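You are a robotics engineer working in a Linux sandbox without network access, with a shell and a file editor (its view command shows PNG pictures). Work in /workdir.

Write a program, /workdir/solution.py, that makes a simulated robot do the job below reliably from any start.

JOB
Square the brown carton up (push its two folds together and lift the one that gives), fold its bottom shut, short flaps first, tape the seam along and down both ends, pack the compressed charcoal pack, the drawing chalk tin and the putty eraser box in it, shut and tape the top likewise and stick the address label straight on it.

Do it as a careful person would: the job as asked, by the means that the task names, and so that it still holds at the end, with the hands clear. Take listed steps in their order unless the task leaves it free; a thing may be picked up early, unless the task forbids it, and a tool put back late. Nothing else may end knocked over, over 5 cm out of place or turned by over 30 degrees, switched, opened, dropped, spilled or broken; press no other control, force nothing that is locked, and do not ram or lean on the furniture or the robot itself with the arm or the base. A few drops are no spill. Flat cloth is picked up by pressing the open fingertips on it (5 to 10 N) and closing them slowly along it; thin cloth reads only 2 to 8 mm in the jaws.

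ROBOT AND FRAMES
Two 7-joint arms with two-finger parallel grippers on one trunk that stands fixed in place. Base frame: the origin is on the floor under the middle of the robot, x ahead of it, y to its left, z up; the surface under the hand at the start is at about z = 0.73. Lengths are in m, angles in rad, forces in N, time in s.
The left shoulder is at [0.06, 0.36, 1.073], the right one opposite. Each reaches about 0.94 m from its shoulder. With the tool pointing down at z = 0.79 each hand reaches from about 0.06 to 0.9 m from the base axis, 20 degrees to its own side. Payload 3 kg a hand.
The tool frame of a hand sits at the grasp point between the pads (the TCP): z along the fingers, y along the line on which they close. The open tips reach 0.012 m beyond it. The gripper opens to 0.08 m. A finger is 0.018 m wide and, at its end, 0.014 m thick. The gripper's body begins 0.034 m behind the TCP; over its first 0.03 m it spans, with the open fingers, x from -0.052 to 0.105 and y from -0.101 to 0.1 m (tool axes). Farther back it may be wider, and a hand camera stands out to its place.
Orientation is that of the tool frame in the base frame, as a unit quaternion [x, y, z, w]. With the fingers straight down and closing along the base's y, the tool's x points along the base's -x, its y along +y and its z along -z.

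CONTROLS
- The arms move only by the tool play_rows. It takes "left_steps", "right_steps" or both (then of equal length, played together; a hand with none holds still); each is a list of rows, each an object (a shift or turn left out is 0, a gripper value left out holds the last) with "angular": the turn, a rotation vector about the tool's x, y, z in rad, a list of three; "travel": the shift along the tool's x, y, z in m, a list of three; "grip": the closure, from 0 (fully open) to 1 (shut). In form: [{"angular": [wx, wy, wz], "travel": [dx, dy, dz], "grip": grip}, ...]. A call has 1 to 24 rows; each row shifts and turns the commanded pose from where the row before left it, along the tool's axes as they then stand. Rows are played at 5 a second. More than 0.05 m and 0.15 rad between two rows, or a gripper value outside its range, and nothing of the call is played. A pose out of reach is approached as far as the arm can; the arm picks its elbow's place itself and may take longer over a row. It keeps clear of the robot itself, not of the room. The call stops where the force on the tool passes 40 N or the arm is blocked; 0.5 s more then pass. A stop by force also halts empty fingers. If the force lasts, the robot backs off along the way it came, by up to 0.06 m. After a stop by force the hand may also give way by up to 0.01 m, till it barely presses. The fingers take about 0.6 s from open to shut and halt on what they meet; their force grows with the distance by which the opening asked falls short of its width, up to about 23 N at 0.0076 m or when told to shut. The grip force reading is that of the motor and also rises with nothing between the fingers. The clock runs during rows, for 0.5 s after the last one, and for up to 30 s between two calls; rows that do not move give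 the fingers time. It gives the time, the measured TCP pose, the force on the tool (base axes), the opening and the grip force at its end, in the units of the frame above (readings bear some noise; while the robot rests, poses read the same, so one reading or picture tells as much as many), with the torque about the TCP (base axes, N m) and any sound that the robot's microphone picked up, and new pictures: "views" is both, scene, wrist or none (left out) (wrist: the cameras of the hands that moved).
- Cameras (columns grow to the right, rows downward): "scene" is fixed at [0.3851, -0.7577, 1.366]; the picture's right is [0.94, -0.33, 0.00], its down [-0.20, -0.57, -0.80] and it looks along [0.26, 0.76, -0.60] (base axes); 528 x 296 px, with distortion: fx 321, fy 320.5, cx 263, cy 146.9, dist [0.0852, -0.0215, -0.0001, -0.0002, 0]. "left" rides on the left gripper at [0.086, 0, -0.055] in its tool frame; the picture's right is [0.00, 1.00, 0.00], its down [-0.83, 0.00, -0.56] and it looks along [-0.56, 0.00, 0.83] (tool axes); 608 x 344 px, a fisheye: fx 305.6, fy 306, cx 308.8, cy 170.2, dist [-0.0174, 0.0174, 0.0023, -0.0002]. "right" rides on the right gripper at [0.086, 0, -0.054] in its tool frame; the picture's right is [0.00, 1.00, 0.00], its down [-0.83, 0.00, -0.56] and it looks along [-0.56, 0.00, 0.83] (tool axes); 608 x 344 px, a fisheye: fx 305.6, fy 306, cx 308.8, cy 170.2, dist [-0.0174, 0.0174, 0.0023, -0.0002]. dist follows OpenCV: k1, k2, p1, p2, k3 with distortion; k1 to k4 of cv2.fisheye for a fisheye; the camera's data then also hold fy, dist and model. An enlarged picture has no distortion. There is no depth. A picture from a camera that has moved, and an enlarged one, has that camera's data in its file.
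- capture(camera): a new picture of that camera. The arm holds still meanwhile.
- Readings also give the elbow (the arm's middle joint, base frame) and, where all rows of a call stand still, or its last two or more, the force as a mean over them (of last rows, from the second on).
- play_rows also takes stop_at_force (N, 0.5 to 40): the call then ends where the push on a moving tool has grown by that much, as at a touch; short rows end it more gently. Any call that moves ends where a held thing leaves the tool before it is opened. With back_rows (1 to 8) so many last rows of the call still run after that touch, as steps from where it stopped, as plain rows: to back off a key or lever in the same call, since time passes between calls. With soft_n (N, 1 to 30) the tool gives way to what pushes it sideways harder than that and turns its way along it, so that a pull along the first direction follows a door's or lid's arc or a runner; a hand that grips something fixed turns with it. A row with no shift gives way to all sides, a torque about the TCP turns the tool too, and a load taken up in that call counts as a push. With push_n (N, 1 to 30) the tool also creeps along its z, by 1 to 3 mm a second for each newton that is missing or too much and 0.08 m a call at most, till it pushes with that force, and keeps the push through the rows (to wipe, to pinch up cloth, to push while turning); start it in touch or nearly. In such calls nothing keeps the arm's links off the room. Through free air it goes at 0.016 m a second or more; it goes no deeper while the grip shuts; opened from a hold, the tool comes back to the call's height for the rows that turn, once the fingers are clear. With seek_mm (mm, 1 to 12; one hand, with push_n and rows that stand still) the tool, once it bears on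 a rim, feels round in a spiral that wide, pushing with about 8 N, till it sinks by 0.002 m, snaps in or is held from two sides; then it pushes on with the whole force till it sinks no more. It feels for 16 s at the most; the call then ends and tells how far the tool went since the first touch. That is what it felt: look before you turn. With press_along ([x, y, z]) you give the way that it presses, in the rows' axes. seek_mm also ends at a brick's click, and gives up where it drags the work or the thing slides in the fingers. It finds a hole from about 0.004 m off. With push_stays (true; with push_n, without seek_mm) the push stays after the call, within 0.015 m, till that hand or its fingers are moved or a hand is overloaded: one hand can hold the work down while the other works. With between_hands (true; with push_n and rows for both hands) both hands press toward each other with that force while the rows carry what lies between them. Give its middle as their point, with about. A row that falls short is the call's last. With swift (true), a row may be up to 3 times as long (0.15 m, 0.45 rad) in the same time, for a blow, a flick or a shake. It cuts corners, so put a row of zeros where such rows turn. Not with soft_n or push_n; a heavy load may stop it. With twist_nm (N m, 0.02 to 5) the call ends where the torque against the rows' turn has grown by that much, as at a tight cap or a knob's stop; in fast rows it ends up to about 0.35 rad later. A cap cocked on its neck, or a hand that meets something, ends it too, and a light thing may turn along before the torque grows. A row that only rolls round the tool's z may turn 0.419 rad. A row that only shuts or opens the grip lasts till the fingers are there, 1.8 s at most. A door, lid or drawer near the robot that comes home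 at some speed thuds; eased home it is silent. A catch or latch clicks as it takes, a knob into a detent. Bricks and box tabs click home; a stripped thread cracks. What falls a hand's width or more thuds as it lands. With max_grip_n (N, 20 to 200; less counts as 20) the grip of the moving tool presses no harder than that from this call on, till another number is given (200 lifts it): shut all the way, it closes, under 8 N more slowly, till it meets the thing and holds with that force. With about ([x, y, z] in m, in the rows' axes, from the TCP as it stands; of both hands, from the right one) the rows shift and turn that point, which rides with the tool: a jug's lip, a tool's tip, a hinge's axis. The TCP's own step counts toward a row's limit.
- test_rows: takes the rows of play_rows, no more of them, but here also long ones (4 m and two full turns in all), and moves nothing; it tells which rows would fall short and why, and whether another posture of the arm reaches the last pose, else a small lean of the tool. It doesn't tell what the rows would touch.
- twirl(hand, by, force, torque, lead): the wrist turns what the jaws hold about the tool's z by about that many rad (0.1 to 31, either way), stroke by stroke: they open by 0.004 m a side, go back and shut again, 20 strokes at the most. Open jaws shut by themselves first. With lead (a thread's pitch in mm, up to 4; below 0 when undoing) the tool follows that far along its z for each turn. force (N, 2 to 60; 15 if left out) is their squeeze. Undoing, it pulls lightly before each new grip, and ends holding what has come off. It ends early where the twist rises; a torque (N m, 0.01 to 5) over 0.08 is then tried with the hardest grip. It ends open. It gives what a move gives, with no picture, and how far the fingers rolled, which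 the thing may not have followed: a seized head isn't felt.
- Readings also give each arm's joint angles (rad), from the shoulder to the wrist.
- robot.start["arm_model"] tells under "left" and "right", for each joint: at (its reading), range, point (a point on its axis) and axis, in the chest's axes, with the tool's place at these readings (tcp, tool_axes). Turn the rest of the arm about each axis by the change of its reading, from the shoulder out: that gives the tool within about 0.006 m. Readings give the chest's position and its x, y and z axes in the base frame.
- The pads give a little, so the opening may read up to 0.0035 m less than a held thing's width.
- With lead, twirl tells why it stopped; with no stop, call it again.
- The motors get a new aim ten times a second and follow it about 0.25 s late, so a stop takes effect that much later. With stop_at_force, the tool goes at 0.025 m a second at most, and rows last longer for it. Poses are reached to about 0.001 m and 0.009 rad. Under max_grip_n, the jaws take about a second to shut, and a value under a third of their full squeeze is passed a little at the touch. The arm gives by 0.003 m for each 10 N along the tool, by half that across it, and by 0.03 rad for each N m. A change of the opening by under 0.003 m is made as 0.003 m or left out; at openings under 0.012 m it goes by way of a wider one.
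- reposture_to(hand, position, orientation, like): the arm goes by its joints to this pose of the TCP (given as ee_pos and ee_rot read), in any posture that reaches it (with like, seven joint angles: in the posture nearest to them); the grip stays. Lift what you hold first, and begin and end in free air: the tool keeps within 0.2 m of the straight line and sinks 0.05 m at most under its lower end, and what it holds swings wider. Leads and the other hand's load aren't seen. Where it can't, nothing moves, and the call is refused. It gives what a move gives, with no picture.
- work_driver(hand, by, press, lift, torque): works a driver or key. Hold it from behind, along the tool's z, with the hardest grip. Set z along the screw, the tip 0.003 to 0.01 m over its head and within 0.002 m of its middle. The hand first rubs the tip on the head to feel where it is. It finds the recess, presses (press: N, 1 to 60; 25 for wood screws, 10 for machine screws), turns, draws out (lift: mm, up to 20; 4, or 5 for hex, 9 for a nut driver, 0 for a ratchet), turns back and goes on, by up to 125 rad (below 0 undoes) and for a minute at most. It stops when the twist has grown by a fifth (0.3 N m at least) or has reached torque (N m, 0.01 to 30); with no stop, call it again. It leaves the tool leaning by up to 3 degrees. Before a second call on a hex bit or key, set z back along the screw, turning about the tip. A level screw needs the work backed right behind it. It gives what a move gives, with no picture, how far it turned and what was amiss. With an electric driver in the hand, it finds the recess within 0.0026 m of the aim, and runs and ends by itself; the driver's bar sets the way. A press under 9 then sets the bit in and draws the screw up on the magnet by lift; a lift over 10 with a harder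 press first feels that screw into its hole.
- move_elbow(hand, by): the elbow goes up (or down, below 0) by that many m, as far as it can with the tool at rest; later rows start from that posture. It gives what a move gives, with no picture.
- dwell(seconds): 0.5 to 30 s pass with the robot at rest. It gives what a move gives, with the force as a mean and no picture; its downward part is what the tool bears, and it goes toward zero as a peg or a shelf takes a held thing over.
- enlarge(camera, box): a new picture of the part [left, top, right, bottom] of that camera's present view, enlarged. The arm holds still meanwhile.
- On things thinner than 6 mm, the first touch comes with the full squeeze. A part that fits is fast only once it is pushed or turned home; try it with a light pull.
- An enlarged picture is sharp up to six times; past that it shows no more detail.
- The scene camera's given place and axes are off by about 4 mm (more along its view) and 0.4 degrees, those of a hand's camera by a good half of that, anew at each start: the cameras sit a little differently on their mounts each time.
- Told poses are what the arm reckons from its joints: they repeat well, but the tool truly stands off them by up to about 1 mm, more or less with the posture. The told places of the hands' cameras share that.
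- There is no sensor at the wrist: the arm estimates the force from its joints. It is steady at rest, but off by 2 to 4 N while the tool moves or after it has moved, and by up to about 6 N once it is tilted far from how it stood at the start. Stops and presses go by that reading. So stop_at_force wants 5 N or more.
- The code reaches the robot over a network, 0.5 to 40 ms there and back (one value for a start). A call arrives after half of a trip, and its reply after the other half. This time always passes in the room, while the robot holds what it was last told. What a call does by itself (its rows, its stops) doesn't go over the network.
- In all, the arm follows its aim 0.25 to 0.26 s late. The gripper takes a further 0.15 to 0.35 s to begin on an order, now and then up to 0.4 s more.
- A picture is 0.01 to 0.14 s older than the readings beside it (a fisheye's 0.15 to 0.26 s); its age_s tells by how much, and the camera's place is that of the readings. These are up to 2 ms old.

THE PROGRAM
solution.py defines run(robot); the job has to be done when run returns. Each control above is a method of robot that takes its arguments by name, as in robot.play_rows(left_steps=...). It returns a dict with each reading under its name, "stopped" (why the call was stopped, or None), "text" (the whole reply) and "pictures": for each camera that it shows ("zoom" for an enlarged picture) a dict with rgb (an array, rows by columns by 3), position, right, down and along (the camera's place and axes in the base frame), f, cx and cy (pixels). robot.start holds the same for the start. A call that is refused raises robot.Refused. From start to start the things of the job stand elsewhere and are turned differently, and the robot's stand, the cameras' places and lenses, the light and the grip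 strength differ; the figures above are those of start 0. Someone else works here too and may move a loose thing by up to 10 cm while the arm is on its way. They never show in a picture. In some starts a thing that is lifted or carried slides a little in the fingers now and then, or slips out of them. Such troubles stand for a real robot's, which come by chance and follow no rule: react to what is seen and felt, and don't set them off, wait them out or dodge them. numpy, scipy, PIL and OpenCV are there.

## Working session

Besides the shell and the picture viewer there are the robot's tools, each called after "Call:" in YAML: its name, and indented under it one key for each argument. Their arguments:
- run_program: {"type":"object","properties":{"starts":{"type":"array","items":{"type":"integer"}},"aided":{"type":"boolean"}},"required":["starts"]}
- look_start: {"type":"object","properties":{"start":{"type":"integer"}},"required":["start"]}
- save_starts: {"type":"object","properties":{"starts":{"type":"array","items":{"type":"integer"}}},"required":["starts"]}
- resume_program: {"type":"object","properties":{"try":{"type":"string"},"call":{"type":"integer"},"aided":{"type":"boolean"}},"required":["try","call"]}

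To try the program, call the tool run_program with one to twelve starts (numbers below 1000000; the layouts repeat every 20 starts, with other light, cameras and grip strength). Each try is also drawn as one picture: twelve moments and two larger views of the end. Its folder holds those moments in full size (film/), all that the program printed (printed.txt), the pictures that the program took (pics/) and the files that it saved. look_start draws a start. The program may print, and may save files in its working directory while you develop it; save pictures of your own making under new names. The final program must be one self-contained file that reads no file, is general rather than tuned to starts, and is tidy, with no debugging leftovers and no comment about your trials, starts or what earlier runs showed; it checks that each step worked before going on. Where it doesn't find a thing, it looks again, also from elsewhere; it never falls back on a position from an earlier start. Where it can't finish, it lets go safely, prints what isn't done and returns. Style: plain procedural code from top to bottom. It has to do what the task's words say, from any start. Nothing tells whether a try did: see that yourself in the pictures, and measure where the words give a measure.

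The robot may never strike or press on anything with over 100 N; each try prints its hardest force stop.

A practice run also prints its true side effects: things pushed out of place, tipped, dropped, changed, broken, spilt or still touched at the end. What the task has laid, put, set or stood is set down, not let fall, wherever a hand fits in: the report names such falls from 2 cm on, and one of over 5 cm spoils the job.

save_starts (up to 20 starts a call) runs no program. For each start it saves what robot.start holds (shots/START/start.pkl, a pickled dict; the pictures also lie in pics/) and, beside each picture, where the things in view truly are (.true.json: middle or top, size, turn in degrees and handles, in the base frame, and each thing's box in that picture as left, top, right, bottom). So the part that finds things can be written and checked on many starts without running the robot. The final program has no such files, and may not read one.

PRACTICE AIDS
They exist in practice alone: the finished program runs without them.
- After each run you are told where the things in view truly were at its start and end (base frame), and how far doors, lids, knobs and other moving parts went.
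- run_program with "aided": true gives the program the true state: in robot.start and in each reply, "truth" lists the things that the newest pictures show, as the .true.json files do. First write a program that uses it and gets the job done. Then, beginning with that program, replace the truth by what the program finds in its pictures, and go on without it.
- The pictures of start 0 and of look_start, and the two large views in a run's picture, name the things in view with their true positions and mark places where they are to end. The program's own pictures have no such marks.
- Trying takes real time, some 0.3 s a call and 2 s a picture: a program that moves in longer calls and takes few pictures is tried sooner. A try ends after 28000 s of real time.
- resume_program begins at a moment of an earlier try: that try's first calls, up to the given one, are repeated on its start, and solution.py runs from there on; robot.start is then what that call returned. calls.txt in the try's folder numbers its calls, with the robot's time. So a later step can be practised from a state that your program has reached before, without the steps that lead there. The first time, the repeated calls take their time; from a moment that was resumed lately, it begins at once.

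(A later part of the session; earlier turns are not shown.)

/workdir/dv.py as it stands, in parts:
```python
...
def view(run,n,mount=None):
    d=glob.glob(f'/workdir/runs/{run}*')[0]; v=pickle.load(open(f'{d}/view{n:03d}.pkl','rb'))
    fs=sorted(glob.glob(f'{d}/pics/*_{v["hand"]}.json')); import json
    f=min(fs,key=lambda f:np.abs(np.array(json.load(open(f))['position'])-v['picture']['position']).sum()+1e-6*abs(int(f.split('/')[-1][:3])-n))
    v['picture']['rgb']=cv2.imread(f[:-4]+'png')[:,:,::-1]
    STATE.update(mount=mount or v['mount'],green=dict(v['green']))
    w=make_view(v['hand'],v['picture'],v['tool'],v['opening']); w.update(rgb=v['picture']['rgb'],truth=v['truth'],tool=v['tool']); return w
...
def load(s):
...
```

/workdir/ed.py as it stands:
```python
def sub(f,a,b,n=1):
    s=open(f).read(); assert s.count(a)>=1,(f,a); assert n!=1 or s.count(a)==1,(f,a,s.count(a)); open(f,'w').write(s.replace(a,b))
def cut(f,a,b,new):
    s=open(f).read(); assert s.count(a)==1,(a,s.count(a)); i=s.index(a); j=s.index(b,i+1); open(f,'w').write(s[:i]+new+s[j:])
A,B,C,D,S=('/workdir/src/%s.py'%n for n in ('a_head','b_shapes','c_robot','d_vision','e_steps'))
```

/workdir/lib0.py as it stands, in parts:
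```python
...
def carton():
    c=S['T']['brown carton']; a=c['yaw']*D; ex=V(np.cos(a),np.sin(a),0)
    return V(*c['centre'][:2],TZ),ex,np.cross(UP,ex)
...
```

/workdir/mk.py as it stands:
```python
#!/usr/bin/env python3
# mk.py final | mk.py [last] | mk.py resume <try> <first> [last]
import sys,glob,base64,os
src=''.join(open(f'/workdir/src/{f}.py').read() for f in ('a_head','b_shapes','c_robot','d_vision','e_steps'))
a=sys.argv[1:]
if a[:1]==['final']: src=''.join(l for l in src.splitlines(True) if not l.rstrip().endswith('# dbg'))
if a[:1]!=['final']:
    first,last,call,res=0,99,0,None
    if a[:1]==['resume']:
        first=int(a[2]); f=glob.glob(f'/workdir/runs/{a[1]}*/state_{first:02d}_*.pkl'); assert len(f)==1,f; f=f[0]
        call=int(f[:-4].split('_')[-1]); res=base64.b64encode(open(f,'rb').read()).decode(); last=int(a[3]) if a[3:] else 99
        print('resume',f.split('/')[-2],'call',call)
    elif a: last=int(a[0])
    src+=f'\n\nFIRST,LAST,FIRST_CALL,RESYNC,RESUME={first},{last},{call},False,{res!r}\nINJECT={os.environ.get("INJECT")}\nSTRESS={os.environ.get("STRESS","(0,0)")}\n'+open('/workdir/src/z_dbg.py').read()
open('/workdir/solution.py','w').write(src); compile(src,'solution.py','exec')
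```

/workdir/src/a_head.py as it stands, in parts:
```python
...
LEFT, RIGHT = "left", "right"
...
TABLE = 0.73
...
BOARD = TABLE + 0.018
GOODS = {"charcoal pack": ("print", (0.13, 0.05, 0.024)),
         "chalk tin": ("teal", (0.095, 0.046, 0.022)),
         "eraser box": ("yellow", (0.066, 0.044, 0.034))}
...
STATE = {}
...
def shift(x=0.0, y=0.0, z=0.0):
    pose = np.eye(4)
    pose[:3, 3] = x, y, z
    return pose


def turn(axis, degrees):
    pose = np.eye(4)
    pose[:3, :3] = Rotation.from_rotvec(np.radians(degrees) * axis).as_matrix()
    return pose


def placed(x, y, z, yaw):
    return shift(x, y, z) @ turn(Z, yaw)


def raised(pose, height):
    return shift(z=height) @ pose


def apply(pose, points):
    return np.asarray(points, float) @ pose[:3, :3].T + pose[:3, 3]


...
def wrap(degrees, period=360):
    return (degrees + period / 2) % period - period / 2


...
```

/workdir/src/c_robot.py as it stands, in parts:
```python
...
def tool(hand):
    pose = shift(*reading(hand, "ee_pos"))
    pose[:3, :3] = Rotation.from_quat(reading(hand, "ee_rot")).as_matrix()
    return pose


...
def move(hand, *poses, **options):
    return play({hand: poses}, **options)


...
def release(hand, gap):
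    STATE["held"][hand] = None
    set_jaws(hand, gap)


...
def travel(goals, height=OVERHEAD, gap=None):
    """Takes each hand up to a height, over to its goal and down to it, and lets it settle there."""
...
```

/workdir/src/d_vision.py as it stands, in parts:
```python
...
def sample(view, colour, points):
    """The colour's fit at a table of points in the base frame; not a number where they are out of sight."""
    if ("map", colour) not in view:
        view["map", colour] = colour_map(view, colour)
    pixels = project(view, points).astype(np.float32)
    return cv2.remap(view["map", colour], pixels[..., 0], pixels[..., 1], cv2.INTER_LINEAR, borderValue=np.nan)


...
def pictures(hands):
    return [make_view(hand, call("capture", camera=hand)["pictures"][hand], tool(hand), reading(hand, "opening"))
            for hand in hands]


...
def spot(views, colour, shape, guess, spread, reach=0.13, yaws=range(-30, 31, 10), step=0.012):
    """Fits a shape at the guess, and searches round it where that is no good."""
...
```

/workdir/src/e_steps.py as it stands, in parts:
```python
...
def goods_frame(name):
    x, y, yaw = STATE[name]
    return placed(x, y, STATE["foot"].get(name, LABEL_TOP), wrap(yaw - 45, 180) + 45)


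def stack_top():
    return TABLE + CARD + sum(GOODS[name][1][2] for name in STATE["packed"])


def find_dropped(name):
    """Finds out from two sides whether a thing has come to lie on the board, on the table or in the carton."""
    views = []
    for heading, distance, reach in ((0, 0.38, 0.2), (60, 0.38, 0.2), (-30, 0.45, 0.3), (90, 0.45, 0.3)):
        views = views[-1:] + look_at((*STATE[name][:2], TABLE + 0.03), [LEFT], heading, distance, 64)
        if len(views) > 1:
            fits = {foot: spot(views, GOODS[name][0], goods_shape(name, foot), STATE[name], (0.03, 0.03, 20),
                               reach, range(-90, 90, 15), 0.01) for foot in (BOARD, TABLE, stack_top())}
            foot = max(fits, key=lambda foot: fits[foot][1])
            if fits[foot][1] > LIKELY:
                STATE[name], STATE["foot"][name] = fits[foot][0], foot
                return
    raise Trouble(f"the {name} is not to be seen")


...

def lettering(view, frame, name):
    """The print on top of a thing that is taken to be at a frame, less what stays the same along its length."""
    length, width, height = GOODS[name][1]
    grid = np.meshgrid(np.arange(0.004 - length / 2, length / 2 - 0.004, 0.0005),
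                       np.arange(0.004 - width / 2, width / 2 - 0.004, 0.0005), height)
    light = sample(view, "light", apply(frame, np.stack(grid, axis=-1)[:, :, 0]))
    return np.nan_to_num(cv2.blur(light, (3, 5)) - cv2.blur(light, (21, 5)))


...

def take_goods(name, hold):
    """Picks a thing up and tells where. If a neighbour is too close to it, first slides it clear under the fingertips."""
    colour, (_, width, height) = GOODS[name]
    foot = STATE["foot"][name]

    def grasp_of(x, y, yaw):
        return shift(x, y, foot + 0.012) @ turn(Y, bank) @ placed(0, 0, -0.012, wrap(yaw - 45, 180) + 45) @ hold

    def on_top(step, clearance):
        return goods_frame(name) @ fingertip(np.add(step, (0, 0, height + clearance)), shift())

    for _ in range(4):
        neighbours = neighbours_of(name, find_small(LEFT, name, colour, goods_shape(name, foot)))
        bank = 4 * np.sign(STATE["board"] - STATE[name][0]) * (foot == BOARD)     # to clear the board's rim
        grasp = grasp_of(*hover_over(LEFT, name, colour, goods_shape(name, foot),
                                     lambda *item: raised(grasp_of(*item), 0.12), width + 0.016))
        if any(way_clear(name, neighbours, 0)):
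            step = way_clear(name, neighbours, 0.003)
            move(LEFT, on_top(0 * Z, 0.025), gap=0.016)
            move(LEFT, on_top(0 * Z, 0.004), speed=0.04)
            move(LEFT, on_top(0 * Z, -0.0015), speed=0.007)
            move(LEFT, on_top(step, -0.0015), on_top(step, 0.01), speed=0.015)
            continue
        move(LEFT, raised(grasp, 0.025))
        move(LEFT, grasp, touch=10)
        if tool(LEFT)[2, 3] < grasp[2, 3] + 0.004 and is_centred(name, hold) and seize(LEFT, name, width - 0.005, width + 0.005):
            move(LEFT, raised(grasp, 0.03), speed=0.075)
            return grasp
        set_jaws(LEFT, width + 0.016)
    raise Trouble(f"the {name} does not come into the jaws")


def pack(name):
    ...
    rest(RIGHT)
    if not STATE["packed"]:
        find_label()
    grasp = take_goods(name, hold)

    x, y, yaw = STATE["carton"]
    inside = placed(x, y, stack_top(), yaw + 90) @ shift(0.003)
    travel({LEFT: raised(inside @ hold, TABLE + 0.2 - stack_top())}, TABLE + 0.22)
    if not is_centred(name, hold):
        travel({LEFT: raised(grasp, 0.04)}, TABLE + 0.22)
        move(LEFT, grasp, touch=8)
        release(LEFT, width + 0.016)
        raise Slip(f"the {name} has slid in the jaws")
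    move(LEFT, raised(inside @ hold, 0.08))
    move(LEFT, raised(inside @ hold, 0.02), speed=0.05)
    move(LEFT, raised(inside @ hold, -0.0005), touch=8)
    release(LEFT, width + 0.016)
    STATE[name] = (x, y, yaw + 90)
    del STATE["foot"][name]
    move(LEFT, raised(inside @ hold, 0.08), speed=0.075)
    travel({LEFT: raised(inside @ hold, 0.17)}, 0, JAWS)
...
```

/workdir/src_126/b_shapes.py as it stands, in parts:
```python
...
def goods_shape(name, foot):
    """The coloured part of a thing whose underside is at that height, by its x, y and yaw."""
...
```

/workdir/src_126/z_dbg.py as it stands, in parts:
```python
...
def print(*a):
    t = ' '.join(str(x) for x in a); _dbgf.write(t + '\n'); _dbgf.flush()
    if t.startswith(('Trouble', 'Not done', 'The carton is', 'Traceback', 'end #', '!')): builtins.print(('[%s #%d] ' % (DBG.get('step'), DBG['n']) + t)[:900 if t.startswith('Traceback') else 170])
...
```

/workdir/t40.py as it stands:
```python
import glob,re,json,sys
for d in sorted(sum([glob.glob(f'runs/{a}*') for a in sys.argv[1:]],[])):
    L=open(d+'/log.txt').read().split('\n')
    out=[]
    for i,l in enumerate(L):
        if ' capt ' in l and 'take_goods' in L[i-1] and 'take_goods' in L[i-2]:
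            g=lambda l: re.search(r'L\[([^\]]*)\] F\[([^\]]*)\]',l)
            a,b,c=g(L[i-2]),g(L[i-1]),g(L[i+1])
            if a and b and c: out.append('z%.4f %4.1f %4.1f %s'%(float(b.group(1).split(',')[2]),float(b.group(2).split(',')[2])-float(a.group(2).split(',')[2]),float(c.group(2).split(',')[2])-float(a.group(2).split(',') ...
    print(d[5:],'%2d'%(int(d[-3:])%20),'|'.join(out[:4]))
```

```bash
cd /workdir; python3 t40.py 129; sed -n '/== 10/,$p' runs/129_start265/dbg.txt | grep -v "brown\|white\|teal\|yellow" | cut -c1-90 | head -60; python3 - <<'EOF'
import pickle,glob
for f in sorted(glob.glob('runs/129_start265/view*.pkl')):
    n=int(f[-7:-4])
    if 238<n<320:
        v=pickle.load(open(f,'rb')); t=v['truth'].get('compressed charcoal pack')
        if t and v['hand']=='left': print(n,t['centre'],t['yaw'],t['tilt'],v['tool'][:3,3].round(3))
EOF
```

```text
129_start262  2 z0.7747  0.1  0.2  |z0.7708  1.2  0.3  |z0.7825  0.2  0.2  |z0.7833  0.3  0.3  
129_start265  5 z0.7753  1.3  1.1  |z0.7751  0.6  1.1  |z0.7740  0.7  0.2  
129_start269  9 z0.7748 -0.3 -0.4  |z0.7710 -0.8 -0.8  |z0.7828  1.1  1.0  
129_start273 13 z0.7738  0.2  0.1  |z0.7708  0.9  0.9  |z0.7828  0.8  0.0  
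== 10 pack the charcoal pack  #226 t414
  fit 237 print  q0.91 (0.564 0.135 92.2) err -3.1 2.8 0.2 
  fit 239 print  q1.00 (0.562 0.132 91.6) err -5.3 0.5 -0.4 
LIKE charcoal pack 0.67 0.0 2
   #245 travel:490 stopped in row 4 (left hand): the held thing left the tool; the command
Trouble: the charcoal pack slipped out of the jaws
  fit 257 print  q1.00 (0.556 0.136 94.8) err -2.2 2.5 -0.2 
  fit 257 print  q0.60 (0.562 0.131 94.7) err 4.4 -1.8 -0.3 
  fit 257 print  q0.60 (0.562 0.131 94.7) err 4.4 -1.8 -0.3 
  fit 257 print  q0.70 (0.561 0.132 94.8) err 3.1 -0.7 -0.2 
  fit 257 print  q0.70 (0.561 0.132 94.8) err 3.1 -0.7 -0.2 
  fit 267 print  q1.00 (0.555 0.135 95.1) err -2.7 2.3 0.1 
  fit 269 print  q1.00 (0.552 0.133 94.9) err -5.5 0.1 -0.1 
LIKE charcoal pack 0.63 0.0 1
LIKE charcoal pack 0.18 0.5 2
Trouble: the charcoal pack has slid in the jaws
  fit 294 print  q0.91 (0.551 0.137 91.1) err -2.9 2.2 -0.9 
  fit 296 print  q1.00 (0.549 0.135 91.5) err -5.2 -0.3 -0.5 
LIKE charcoal pack 0.65 -0.5 2
LIKE charcoal pack 0.31 -1.5 2
Trouble: the charcoal pack has slid in the jaws
  fit 321 print  q0.55 (0.551 0.136 89.0) err -1.7 2.3 -2.0 
  fit 321 print  q0.52 (0.551 0.136 89.1) err -1.7 2.4 -1.9 
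  fit 325 print  q0.50 (0.558 0.135 91.3) err 4.6 0.7 0.3 
  fit 325 print  q0.49 (0.558 0.135 91.2) err 4.6 0.8 0.2 
  fit 327 print  q0.49 (0.558 0.137 91.0) err 4.5 3.1 0.0 
  fit 327 print  q0.40 (0.558 0.122 90.5) err 4.8 -11.9 -0.5 
Trouble: the charcoal pack is not to be seen
  fit 341 print  q0.45 (0.559 0.137 91.4) err 6.1 2.6 0.4 
  fit 341 print  q0.45 (0.559 0.137 -88.7) err 6.1 2.7 0.3 
  fit 345 print  q0.50 (0.558 0.135 91.2) err 4.7 0.8 0.2 
  fit 345 print  q0.50 (0.558 0.135 91.1) err 4.7 1.0 0.1 
  fit 347 print  q0.45 (0.553 0.137 86.2) err -0.3 3.1 -4.8 
  fit 347 print  q0.45 (0.553 0.137 86.2) err -0.3 3.1 -4.8 
Trouble: the charcoal pack is not to be seen
  fit 361 print  q0.52 (0.549 0.136 92.7) err -3.5 1.9 1.7 
  fit 361 print  q0.45 (0.556 0.136 94.8) err 2.8 2.1 3.8 
  fit 365 print  q0.48 (0.558 0.135 91.1) err 4.8 0.7 0.1 
  fit 365 print  q0.48 (0.558 0.135 91.1) err 4.8 0.7 0.1 
  fit 367 print  q0.50 (0.558 0.137 91.2) err 4.5 3.0 0.2 
  fit 367 print  q0.50 (0.558 0.137 91.2) err 4.5 3.0 0.2 
Trouble: the charcoal pack is not to be seen
Not done: pack the charcoal pack; pack the chalk tin; pack the eraser box; fold the top's 
end #370 t635 cpu 18
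239 [0.567, 0.132, 0.76] 92.0 0 [0.565 0.138 0.894]
242 [0.567, 0.132, 0.76] 92.0 0 [0.563 0.136 0.775]
253 [0.558, 0.133, 0.76] 95.0 0 [ 0.406 -0.016  1.098]
257 [0.558, 0.133, 0.76] 95.0 0 [0.482 0.135 1.047]
260 [0.558, 0.133, 0.76] 95.0 0 [0.522 0.205 1.046]
263 [0.558, 0.133, 0.76] 95.0 0 [0.71  0.108 1.029]
267 [0.558, 0.133, 0.76] 95.0 0 [0.484 0.136 1.029]
269 [0.558, 0.133, 0.76] 95.0 0 [0.555 0.139 0.894]
272 [0.558, 0.133, 0.76] 95.0 0 [0.553 0.136 0.775]
276 [0.56, -0.164, 0.943] 87.0 4 [ 0.559 -0.162  0.958]
286 [0.554, 0.135, 0.76] 92.0 0 [ 0.407 -0.015  1.098]
290 [0.554, 0.135, 0.76] 92.0 0 [0.71  0.109 1.028]
294 [0.554, 0.135, 0.76] 92.0 0 [0.481 0.133 1.028]
296 [0.554, 0.135, 0.76] 92.0 0 [0.552 0.141 0.895]
299 [0.554, 0.135, 0.76] 92.0 0 [0.55  0.139 0.774]
303 [0.56, -0.165, 0.941] 90.0 4 [ 0.558 -0.161  0.956]
313 [0.553, 0.134, 0.767] 91.0 17 [ 0.406 -0.016  1.098]
317 [0.553, 0.134, 0.767] 91.0 17 [0.71  0.107 1.03 ]
```

```bash
cd /workdir; sed -n '/== 12/,/== 13/p' runs/129_start262/dbg.txt | grep -v "brown\|white\|teal\|print" | cut -c1-90 | head -24; ./lg 129_start262 280 300 take_goods | cut -c1-90
```

```text
== 12 pack the eraser box  #275 t487
  fit 283 yellow  q1.00 (0.688 0.227 -2.2) err -1.6 -0.2 -0.2 
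  fit 285 yellow  q1.00 (0.687 0.226 -2.0) err -2.8 -0.5 0.0 
LIKE eraser box 0.18 0.5 2
  fit 291 yellow  q1.00 (0.690 0.227 -2.0) err 0.1 -0.5 -0.0 
  fit 293 yellow  q1.00 (0.687 0.227 -2.1) err -2.6 0.3 -0.1 
LIKE eraser box 0.13 0.0 1
  fit 299 yellow  q1.00 (0.688 0.227 -2.2) err -2.1 -0.2 -0.2 
  fit 301 yellow  q1.00 (0.688 0.227 -1.8) err -2.2 0.4 0.2 
LIKE eraser box 0.12 -0.5 1
  fit 307 yellow  q1.00 (0.688 0.228 -1.8) err -1.9 0.7 0.2 
  fit 309 yellow  q1.00 (0.688 0.227 -2.0) err -2.3 0.3 0.0 
LIKE eraser box 0.24 -0.5 1
Trouble: the eraser box does not come into the jaws
  fit 324 yellow  q1.00 (0.688 0.228 -1.6) err -2.1 0.7 0.4 
  fit 326 yellow  q1.00 (0.687 0.227 -1.8) err -2.7 -0.1 0.2 
LIKE eraser box 0.09 -1.5 1
  fit 332 yellow  q1.00 (0.688 0.227 -1.8) err -1.7 0.0 0.2 
  fit 334 yellow  q1.00 (0.688 0.228 -2.1) err -2.3 0.7 -0.1 
LIKE eraser box 0.36 0.5 1
LIKE eraser box 0.96 0.0 0
  fit 348 yellow  q0.66 (0.607 -0.163 90.1) err 2.7 -0.2 0.1 
== 13 fold the top's short flaps  #348 t580
286 t505 take_goods:1481| L[0.6874,0.2265,0.8086] F[-0.4,0.3,0.7] o0.0600 | bbf=90 btf=-49
287 t507 take_goods:1482| L[0.6875,0.2263,0.7825] F[0.6,-0.1,0.9] o0.0600 | bbf=90 btf=-49
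289 t508 set_jaws:418| L[0.6875,0.2268,0.7824] F[0.7,-0.1,0.9] o0.0600 | bbf=90 btf=-49 ft
294 t514 take_goods:1481| L[0.6877,0.227,0.8084] F[0.2,1.3,0.7] o0.0600 | bbf=90 btf=-49 f
295 t515 take_goods:1482| L[0.6872,0.2271,0.7833] F[0.2,0.0,1.0] o0.0600 | bbf=90 btf=-49 
297 t516 set_jaws:418| L[0.6872,0.227,0.7836] F[0.3,-0.1,1.0] o0.0600 | bbf=90 btf=-49 ftf
```

```bash
cd /workdir; cat > t41.py <<'EOF'
import pickle,glob,sys,numpy as np
for d in sorted(sum([glob.glob(f'runs/{a}*') for a in sys.argv[1:]],[])):
    L=open(d+'/log.txt').read().split('\n'); out=[]
    for i,l in enumerate(L):
        if ' capt ' in l and 'travel' in L[i-1] and '<pack' in L[i-1]:
            v=pickle.load(open(d+'/view%03d.pkl'%int(l.split()[0]),'rb'))
            for k in('compressed charcoal pack','drawing chalk tin','putty eraser box'):
                t=v['truth'].get(k)
                if t and t['centre'][2]>0.9: out.append('%s t%d %s'%(k.split()[1][:4],t['tilt'],((np.array(t['centre'])-v['tool'][:3,3])*1000).round().astype(int)))
    print(d[5:],' '.join(out))
EOF
python3 t41.py 128_start26 129; for d in runs/129* ; do echo -n "${d:5} "; grep -h "LIKE" $d/dbg.txt | awk '{printf "%s:%s ", substr($2,1,4), $4}'; echo; done; grep -h "mounts" runs/12[89]_start265/dbg.txt runs/129_start262/dbg.txt; python3 - <<'EOF'
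from dv import *
ims=[]
for n in (285,288,334,337):
    a=view('129_start262',n); ims.append(a['rgb'][:,:,::-1])
cv2.imwrite('v/a.png',np.vstack([np.hstack(ims[:2]),np.hstack(ims[2:])]))
EOF
```

```text
128_start260 char t3 [ -1  -1 -14] chal t3 [  0  -3 -13] eras t3 [  0  -1 -19]
128_start261 char t3 [  0  -1 -15] chal t3 [  1  -1 -12] eras t3 [  1  -2 -17]
128_start264 char t3 [ -1  -2 -13] chal t3 [  0  -4 -12] eras t2 [  0  -4 -18]
128_start265 char t3 [  1  -5 -14] chal t3 [  1  -3 -12] chal t3 [  1  -4 -12] eras t4 [  1   0 -18] eras t4 [  1   0 -18]
128_start268 char t3 [  0  -4 -14] chal t3 [  0  -5 -12] eras t3 [  1  -2 -23]
128_start269 char t3 [  0  -1 -14] chal t3 [  0  -3 -12] eras t3 [  0  -2 -18]
129_start262 char t4 [ -1  -3 -15] chal t4 [ -1  -3 -12] eras t4 [  0   0 -17]
129_start265 char t4 [  1  -2 -15] char t4 [  2  -4 -15]
129_start269 char t4 [  0  -1 -15] chal t4 [  0  -2 -12] eras t4 [  0  -2 -18]
129_start273 char t4 [  0  -1 -14] chal t4 [  0  -2 -12] eras t4 [  0   0 -18]
129_start262 char:0.54 char:0.88 chal:0.63 chal:0.82 eras:0.18 eras:0.13 eras:0.12 eras:0.24 eras:0.09 eras:0.36 eras:0.96 
129_start265 char:0.67 char:0.63 char:0.18 char:0.65 char:0.31 
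129_start269 char:0.71 char:0.86 chal:0.71 chal:0.84 eras:0.47 eras:0.84 
129_start273 char:0.7 char:0.93 chal:0.59 chal:0.76 eras:0.55 eras:0.92 
  mounts [[3.9, 0.7, -2.4, -0.1, 0.2, -0.4], [4.0, 3.4, 6.0, 0.0, -0.2, -0.2]]
  mounts [[4.6, 0.3, -2.2, -0.1, 0.1, -0.4], [3.8, 3.0, 5.9, -0.0, -0.2, -0.1]]
  mounts [[2.2, -3.7, 2.1, -0.3, -0.2, 0.5], [1.8, -0.9, 4.5, -0.1, -0.2, -0.0]]
```

View /workdir/v/a.png

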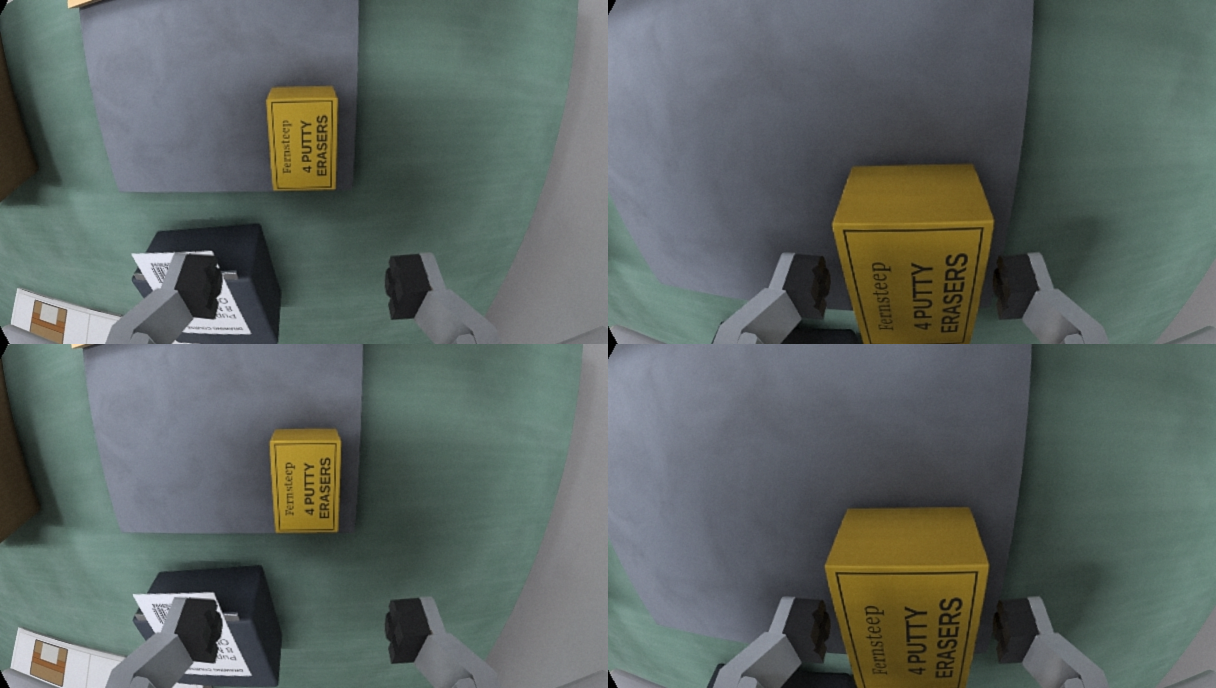

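```bash
cd /workdir; cat dv.py | head -30; python3 - <<'EOF'
from ed import *
cut(S,"def lettering(","def take_goods(",'''def lettering(view, frame, name, margins=(0, 0)):
    """The print on top of a thing that is taken to be at a frame, less what stays the same along its length."""
    *size, height = GOODS[name][1]
    halves = np.add(np.multiply(size, 1000).round() - 8, margins)      # in steps of half a millimetre
    grid = np.meshgrid(*(0.0005 * np.arange(-half, half) for half in halves), height)
    light = sample(view, "light", apply(frame, np.stack(grid, axis=-1)[:, :, 0]))
    return np.nan_to_num(cv2.blur(light, (3, 5)) - cv2.blur(light, (21, 5)))


def is_centred(name, grasp):
    """Tells whether a thing's middle is between the jaws, by matching its print with the last look from above.

    Each mismatch lowers the bar, since a poor camera never gives a good match.
    """
    before = lettering(STATE["views"][0], goods_frame(name), name)
    around = lettering(pictures([LEFT])[0], tool(LEFT) @ np.linalg.inv(grasp) @ goods_frame(name), name, (14, 10))
    likeness = max(np.sum(before * now) / (np.linalg.norm(before[now != 0]) * np.linalg.norm(now[before != 0]) + 1e-9)
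                   for row in np.lib.stride_tricks.sliding_window_view(around, before.shape) for now in row)
    print("LIKE", name, round(likeness, 2))  # dbg
    centred = likeness > 0.45 - 0.06 * STATE["mismatches"][name]
    STATE["mismatches"][name] += not centred
    return centred


def inward(name):
    """The way along x from the board's rim to its middle, for a thing that lies on it."""
    return np.sign(STATE["board"] - STATE[name][0]) * (STATE["foot"][name] >= BOARD)


''')
sub(S,'''        return shift(x, y, foot + 0.012) @ turn(Y, bank) @ placed(0, 0, -0.012, wrap(yaw - 45, 180) + 45) @ hold
''','''        bank = turn(Y, 4 * inward(name))      # lifts the outer finger over the rim
        return shift(x, y, foot + 0.012) @ bank @ placed(0, 0, -0.012, wrap(yaw - 45, 180) + 45) @ hold
''')
sub(S,'''        bank = 4 * np.sign(STATE["board"] - STATE[name][0]) * (foot == BOARD)     # to clear the board's rim
''','')
sub(S,"and is_centred(name, hold) and","and is_centred(name, grasp) and")
sub(S,"            move(LEFT, raised(grasp, 0.03), speed=0.075)\n            return grasp","            move(LEFT, shift(0.006 * inward(name), 0, 0.03) @ grasp, speed=0.075)\n            return grasp")
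sub(S,'''    if not is_centred(name, hold):
        travel({LEFT: raised(grasp, 0.04)}, TABLE + 0.22)
        move(LEFT, grasp, touch=8)
        release(LEFT, width + 0.016)
''','''    if not is_centred(name, grasp):
        back = shift(0.006 * inward(name)) @ grasp
        travel({LEFT: raised(back, 0.04)}, TABLE + 0.22)
        move(LEFT, back, touch=8)
        release(LEFT, width + 0.016)
        del STATE["foot"][name]
''')
sub(S,"has come to lie on the board, on the table or in the carton.","has come to lie on the board, its rim, the table or in the carton.")
sub(S,"for foot in (BOARD, TABLE, stack_top())}","for foot in (BOARD, BOARD + 0.007, TABLE, stack_top())}")
EOF
python3 mk.py
```

```text
import glob,pickle,sys,time
for f in ('a_head','b_shapes','c_robot','d_vision'): exec(open(f'/workdir/src/{f}.py').read())
np.set_printoptions(precision=4,suppress=True,linewidth=170)
def view(run,n,mount=None):
    d=glob.glob(f'/workdir/runs/{run}*')[0]; v=pickle.load(open(f'{d}/view{n:03d}.pkl','rb'))
    fs=sorted(glob.glob(f'{d}/pics/*_{v["hand"]}.json')); import json
    f=min(fs,key=lambda f:np.abs(np.array(json.load(open(f))['position'])-v['picture']['position']).sum()+1e-6*abs(int(f.split('/')[-1][:3])-n))
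    v['picture']['rgb']=cv2.imread(f[:-4]+'png')[:,:,::-1]
    STATE.update(mount=mount or v['mount'],green=dict(v['green']))
    w=make_view(v['hand'],v['picture'],v['tool'],v['opening']); w.update(rgb=v['picture']['rgb'],truth=v['truth'],tool=v['tool']); return w
def overlay(v,faces,z=1,crop=False,colour=None):
    im=np.ascontiguousarray(v['rgb'][:,:,::-1]) if colour is None else np.dstack([(np.nan_to_num(colour_map(v,colour),nan=0.4)*255).astype(np.uint8)]*3)
    im=cv2.resize(im,None,fx=z,fy=z,interpolation=cv2.INTER_CUBIC)
    e,s,o=outline(faces,v); P=(project(v,on_edges(faces,e,s))+0.5)*z-0.5
    for u in P: cv2.circle(im,tuple(int(round(a)) for a in u),1,(255,255,0),-1)
    if crop: a=np.maximum(P.min(0)-25,0).astype(int); b=(P.max(0)+25).astype(int); im=im[a[1]:b[1],a[0]:b[0]]
    return im
def sheet(ims,cols,f='/workdir/v/a.png'):
    rows=[]
    for i in range(0,len(ims),cols):
        h=max(m.shape[0] for m in ims[i:i+cols]); rows.append(np.hstack([np.pad(m,((0,h-m.shape[0]),(0,4),(0,0))) for m in ims[i:i+cols]]))
    w=max(r.shape[1] for r in rows); cv2.imwrite(f,np.vstack([np.pad(r,((0,4),(0,w-r.shape[1]),(0,0))) for r in rows]))
def load(s):
    import json,cam
    T={}
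    for f in sorted(glob.glob(f'/workdir/shots/{s}/pics/*.true.json')):
        t=json.load(open(f)); t=t['things'] if isinstance(t,dict) else t
        T.update({a['name']:a for a in t})
    st=cam.load(f'/workdir/shots/{s}/start.pkl'); STATE.update(mount={h:np.eye(4) for h in HANDS},green={}); V={}
    for h in HANDS:
```

```bash
cd /workdir; cat > t42.py <<'EOF'
from dv import *
import re,builtins
exec(open('src/e_steps.py').read())
TN={'charcoal pack':'compressed charcoal pack','chalk tin':'drawing chalk tin','eraser box':'putty eraser box'}
CN={'print':'charcoal pack','teal':'chalk tin','yellow':'eraser box'}
res=[]
def print(*a): res.append(a[2])
rows=[]
for d in sorted(sum([glob.glob(f'runs/{a}*') for a in sys.argv[1:]],[])):
    r=d[5:]; L=open(d+'/log.txt').read().split('\n'); T=open(d+'/dbg.txt').read().split('\n')
    caps=[int(l.split()[0]) for i,l in enumerate(L) if ' capt ' in l and ((' travel' in L[i-1] and '<pack' in L[i-1] and 'o0.08' not in L[i-1] and 'o0.079' not in L[i-1]) or ('take_goods' in L[i-1] and 'take_goods' in L[i-2] and ' capt ' not in L[i-1]))]
    last=None; k=0; out=[]
    for l in T:
        m=re.match(r'  fit (\d+) (print|teal|yellow) +q(\S+) \((\S+) (\S+) (\S+)\)',l)
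        if m and (last is None or m.group(1)!=last.group(1) or float(m.group(3))>float(last.group(3))): last=m
        if l.startswith('LIKE'):
            n=next(c for c in caps if c>int(last.group(1)) and c>k); first=k<int(last.group(1)); k=n
            name=CN[last.group(2)]; x,y,yaw=map(float,last.groups()[3:]); v0=view(r,int(last.group(1))); v1=view(r,n)
            STATE.update({name:(x,y,yaw),'foot':{name:BOARD},'views':[v0],'mismatches':{name:0}})
            if first: grasp=v1['tool']
            pictures=lambda h:[v1]; tool=lambda h:v1['tool']
            t0=time.process_time(); is_centred(name,grasp); dt=time.process_time()-t0
            t=v1['truth'].get(TN[name]); off=(np.linalg.inv(v1['tool'])@np.r_[t['centre'],1])[0]*1000
            rows.append((r,name[:4],first,float(l.split()[3]),res[-1],round(off),t['tilt']))
for f in (True,False):
  for nm in ('char','chal','eras'):
    R=[x for x in rows if x[2]==f and x[1]==nm]
    builtins.print(f,nm,'old',sorted(x[3] for x in R)[:9],'new',sorted(float(x[4]) for x in R)[:9],'med off',np.median([x[5] for x in R]))
for x in rows:
    if min(x[3],x[4])<0.5 and not x[2] or x[4]<0.5: builtins.print(x)
builtins.print(dt)
EOF
python3 t42.py 125 127 128 129
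python3 - <<'EOF'
from dv import *
name='charcoal pack'
for vs,g in (((321,325),(0.553,0.136,91)),((257,260),(0.555,0.136,95))):
  V=[view('129_start265',n) for n in vs]
  for foot in (BOARD,BOARD+0.007,TABLE):
    n,q=spot(V,'print',goods_shape(name,foot),g,(0.03,0.03,20),0.2,range(-90,90,15),0.01); print(vs,round(foot,3),n,round(q,2),[round(spot([v],'print',goods_shape(name,foot),g,(0.03,0.03,20))[1],2) for v in V])
EOF
```

```text
True char old [0.1, 0.5, 0.51, 0.52, 0.54, 0.54, 0.55, 0.56, 0.56] new [0.10999999940395355, 0.7900000214576721, 0.8299999833106995, 0.8700000047683716, 0.8700000047683716, 0.8700000047683716, 0.8799999952316284, 0.8899999856948853, 0.8899999856948853] med off -2.0
True chal old [0.09, 0.56, 0.56, 0.59, 0.63, 0.64, 0.66, 0.66, 0.67] new [0.1899999976158142, 0.8199999928474426, 0.8299999833106995, 0.8299999833106995, 0.8299999833106995, 0.8399999737739563, 0.8399999737739563, 0.8600000143051147, 0.8600000143051147] med off 0.0
True eras old [0.08, 0.09, 0.11, 0.11, 0.12, 0.13, 0.18, 0.24, 0.36] new [0.09000000357627869, 0.23999999463558197, 0.2800000011920929, 0.28999999165534973, 0.30000001192092896, 0.38999998569488525, 0.4099999964237213, 0.46000000834465027, 0.5099999904632568] med off -2.0
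False char old [0.18, 0.31, 0.52, 0.66, 0.69, 0.71, 0.72, 0.75, 0.76] new [0.6000000238418579, 0.8299999833106995, 0.8700000047683716, 0.8700000047683716, 0.8799999952316284, 0.8799999952316284, 0.8899999856948853, 0.8899999856948853, 0.8899999856948853] med off -2.0
False chal old [0.44, 0.46, 0.61, 0.66, 0.7, 0.76, 0.76, 0.77, 0.77] new [0.8199999928474426, 0.8299999833106995, 0.8299999833106995, 0.8299999833106995, 0.8399999737739563, 0.8500000238418579, 0.8700000047683716, 0.8700000047683716, 0.8799999952316284] med off 0.0
False eras old [0.0, 0.56, 0.8, 0.8, 0.82, 0.83, 0.84, 0.85, 0.86] new [0.4399999976158142, 0.6000000238418579, 0.6100000143051147, 0.6299999952316284, 0.6700000166893005, 0.7099999785423279, 0.7300000190734863, 0.7400000095367432, 0.7699999809265137] med off -2.0
('125_start134', 'char', True, 0.1, np.float32(0.11), 69, 0)
('125_start142', 'eras', True, 0.48, np.float32(0.39), -2, 0)
('125_start146', 'chal', True, 0.09, np.float32(0.19), -23, 0)
('127_start231', 'eras', True, 0.11, np.float32(0.24), -73, 0)
('127_start231', 'eras', True, 0.5, np.float32(0.46), -3, 0)
('128_start265', 'chal', False, 0.44, np.float32(0.83), 0, 3)
('128_start265', 'chal', False, 0.46, np.float32(0.83), 1, 3)
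('128_start265', 'eras', False, 0.0, np.float32(1.0), -3, 4)
('128_start265', 'eras', False, 0.82, np.float32(0.44), -3, 4)
('128_start268', 'eras', True, 0.11, np.float32(0.3), -52, 0)
('128_start275', 'eras', True, 0.08, np.float32(0.41), -38, 0)
('128_start275', 'eras', True, 0.58, np.float32(0.28), 0, 0)
('129_start262', 'eras', True, 0.12, np.float32(0.29), -4, 0)
('129_start262', 'eras', True, 0.24, np.float32(0.09), -4, 0)
('129_start265', 'char', False, 0.18, np.float32(0.6), -2, 4)
('129_start265', 'char', False, 0.31, np.float32(0.87), 0, 4)
0.014650541000001738
(321, 325) 0.748 [ 0.5561  0.1355 93.7009] 0.52 [np.float64(0.48), np.float64(0.5)]
(321, 325) 0.755 [ 0.5557  0.1361 91.2391] 0.47 [np.float64(0.47), np.float64(0.5)]
(321, 325) 0.73 [ 0.5624  0.1316 90.884 ] 0.57 [np.float64(0.56), np.float64(0.71)]
(257, 260) 0.748 [ 0.5558  0.1356 94.7716] 1.0 [np.float64(1.0), np.float64(1.0)]
(257, 260) 0.755 [ 0.5546  0.1371 94.7945] 0.8 [np.float64(1.0), np.float64(1.0)]
(257, 260) 0.73 [ 0.5623  0.1314 94.6817] 0.6 [np.float64(0.79), np.float64(0.64)]
```

```bash
cd /workdir; python3 - <<'EOF'
from ed import *
sub(S,"    return np.nan_to_num(cv2.blur(light, (3, 5)) - cv2.blur(light, (21, 5)))\n","""    fine, coarse = (cv2.sepFilter2D(light, -1, np.ones(span) / span, np.ones(5) / 5) for span in (3, 21))
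    return np.nan_to_num(fine - coarse)
""")
sub(S,"""        release(LEFT, width + 0.016)
        del STATE["foot"][name]
        raise""","""        release(LEFT, width + 0.016)
        raise""")
sub(S,"has come to lie on the board, its rim, the table or in the carton.","has come to lie on the board, on the table or in the carton.")
sub(S,"(BOARD, BOARD + 0.007, TABLE, stack_top())","(BOARD, TABLE, stack_top())")
sub(S,'(STATE["foot"][name] >= BOARD)','(STATE["foot"][name] == BOARD)')
sub('t42.py',"res.append(a[2])","res.append(round(float(a[2]),2))")
sub('t42.py',"if min(x[3],x[4])<0.5 and not x[2] or x[4]<0.5:","if x[4]<0.7 or abs(x[5])>7:")
EOF
python3 t42.py 111 121 125 127 128 129
```

```text
True char old [0.1, 0.5, 0.51, 0.51, 0.52, 0.52, 0.54, 0.54, 0.54] new [0.11, 0.67, 0.81, 0.82, 0.82, 0.83, 0.84, 0.84, 0.84] med off -1.0
True chal old [0.09, 0.56, 0.56, 0.59, 0.63, 0.64, 0.66, 0.66, 0.67] new [0.14, 0.74, 0.81, 0.82, 0.83, 0.83, 0.84, 0.84, 0.84] med off 0.0
True eras old [0.08, 0.09, 0.11, 0.11, 0.12, 0.13, 0.18, 0.24, 0.36] new [0.09, 0.13, 0.16, 0.73, 0.76, 0.78, 0.78, 0.83, 0.85] med off -2.0
False char old [0.18, 0.31, 0.52, 0.64, 0.66, 0.69, 0.7, 0.7, 0.71] new [0.56, 0.74, 0.8, 0.81, 0.82, 0.83, 0.84, 0.84, 0.84] med off -1.5
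False chal old [0.44, 0.46, 0.61, 0.61, 0.66, 0.7, 0.7, 0.74, 0.74] new [0.78, 0.81, 0.82, 0.83, 0.83, 0.83, 0.83, 0.83, 0.83] med off 0.0
False eras old [0.0, 0.56, 0.58, 0.79, 0.8, 0.8, 0.82, 0.83, 0.84] new [0.43, 0.45, 0.51, 0.71, 0.78, 0.78, 0.81, 0.81, 0.81] med off -2.0
('111_start123', 'eras', False, 0.58, 0.43, -1, 6)
('125_start134', 'char', True, 0.1, 0.11, 69, 0)
('125_start146', 'chal', True, 0.09, 0.14, -23, 0)
('127_start231', 'eras', True, 0.11, 0.13, -73, 0)
('128_start268', 'eras', True, 0.11, 0.16, -52, 0)
('128_start268', 'eras', False, 0.92, 0.45, -2, 3)
('128_start272', 'eras', False, 0.8, 0.51, -2, 3)
('128_start275', 'eras', True, 0.08, 0.09, -38, 0)
('129_start262', 'char', True, 0.54, 0.67, -2, 0)
('129_start265', 'char', False, 0.18, 0.56, -2, 4)
0.01599918200000161
```

```bash
cd /workdir; python3 - <<'EOF'
from ed import *
sub(S,'likeness > 0.45 - 0.06 * STATE','likeness > 0.35 - 0.05 * STATE')
EOF
python3 mk.py 12
```

```text
(no output)
```

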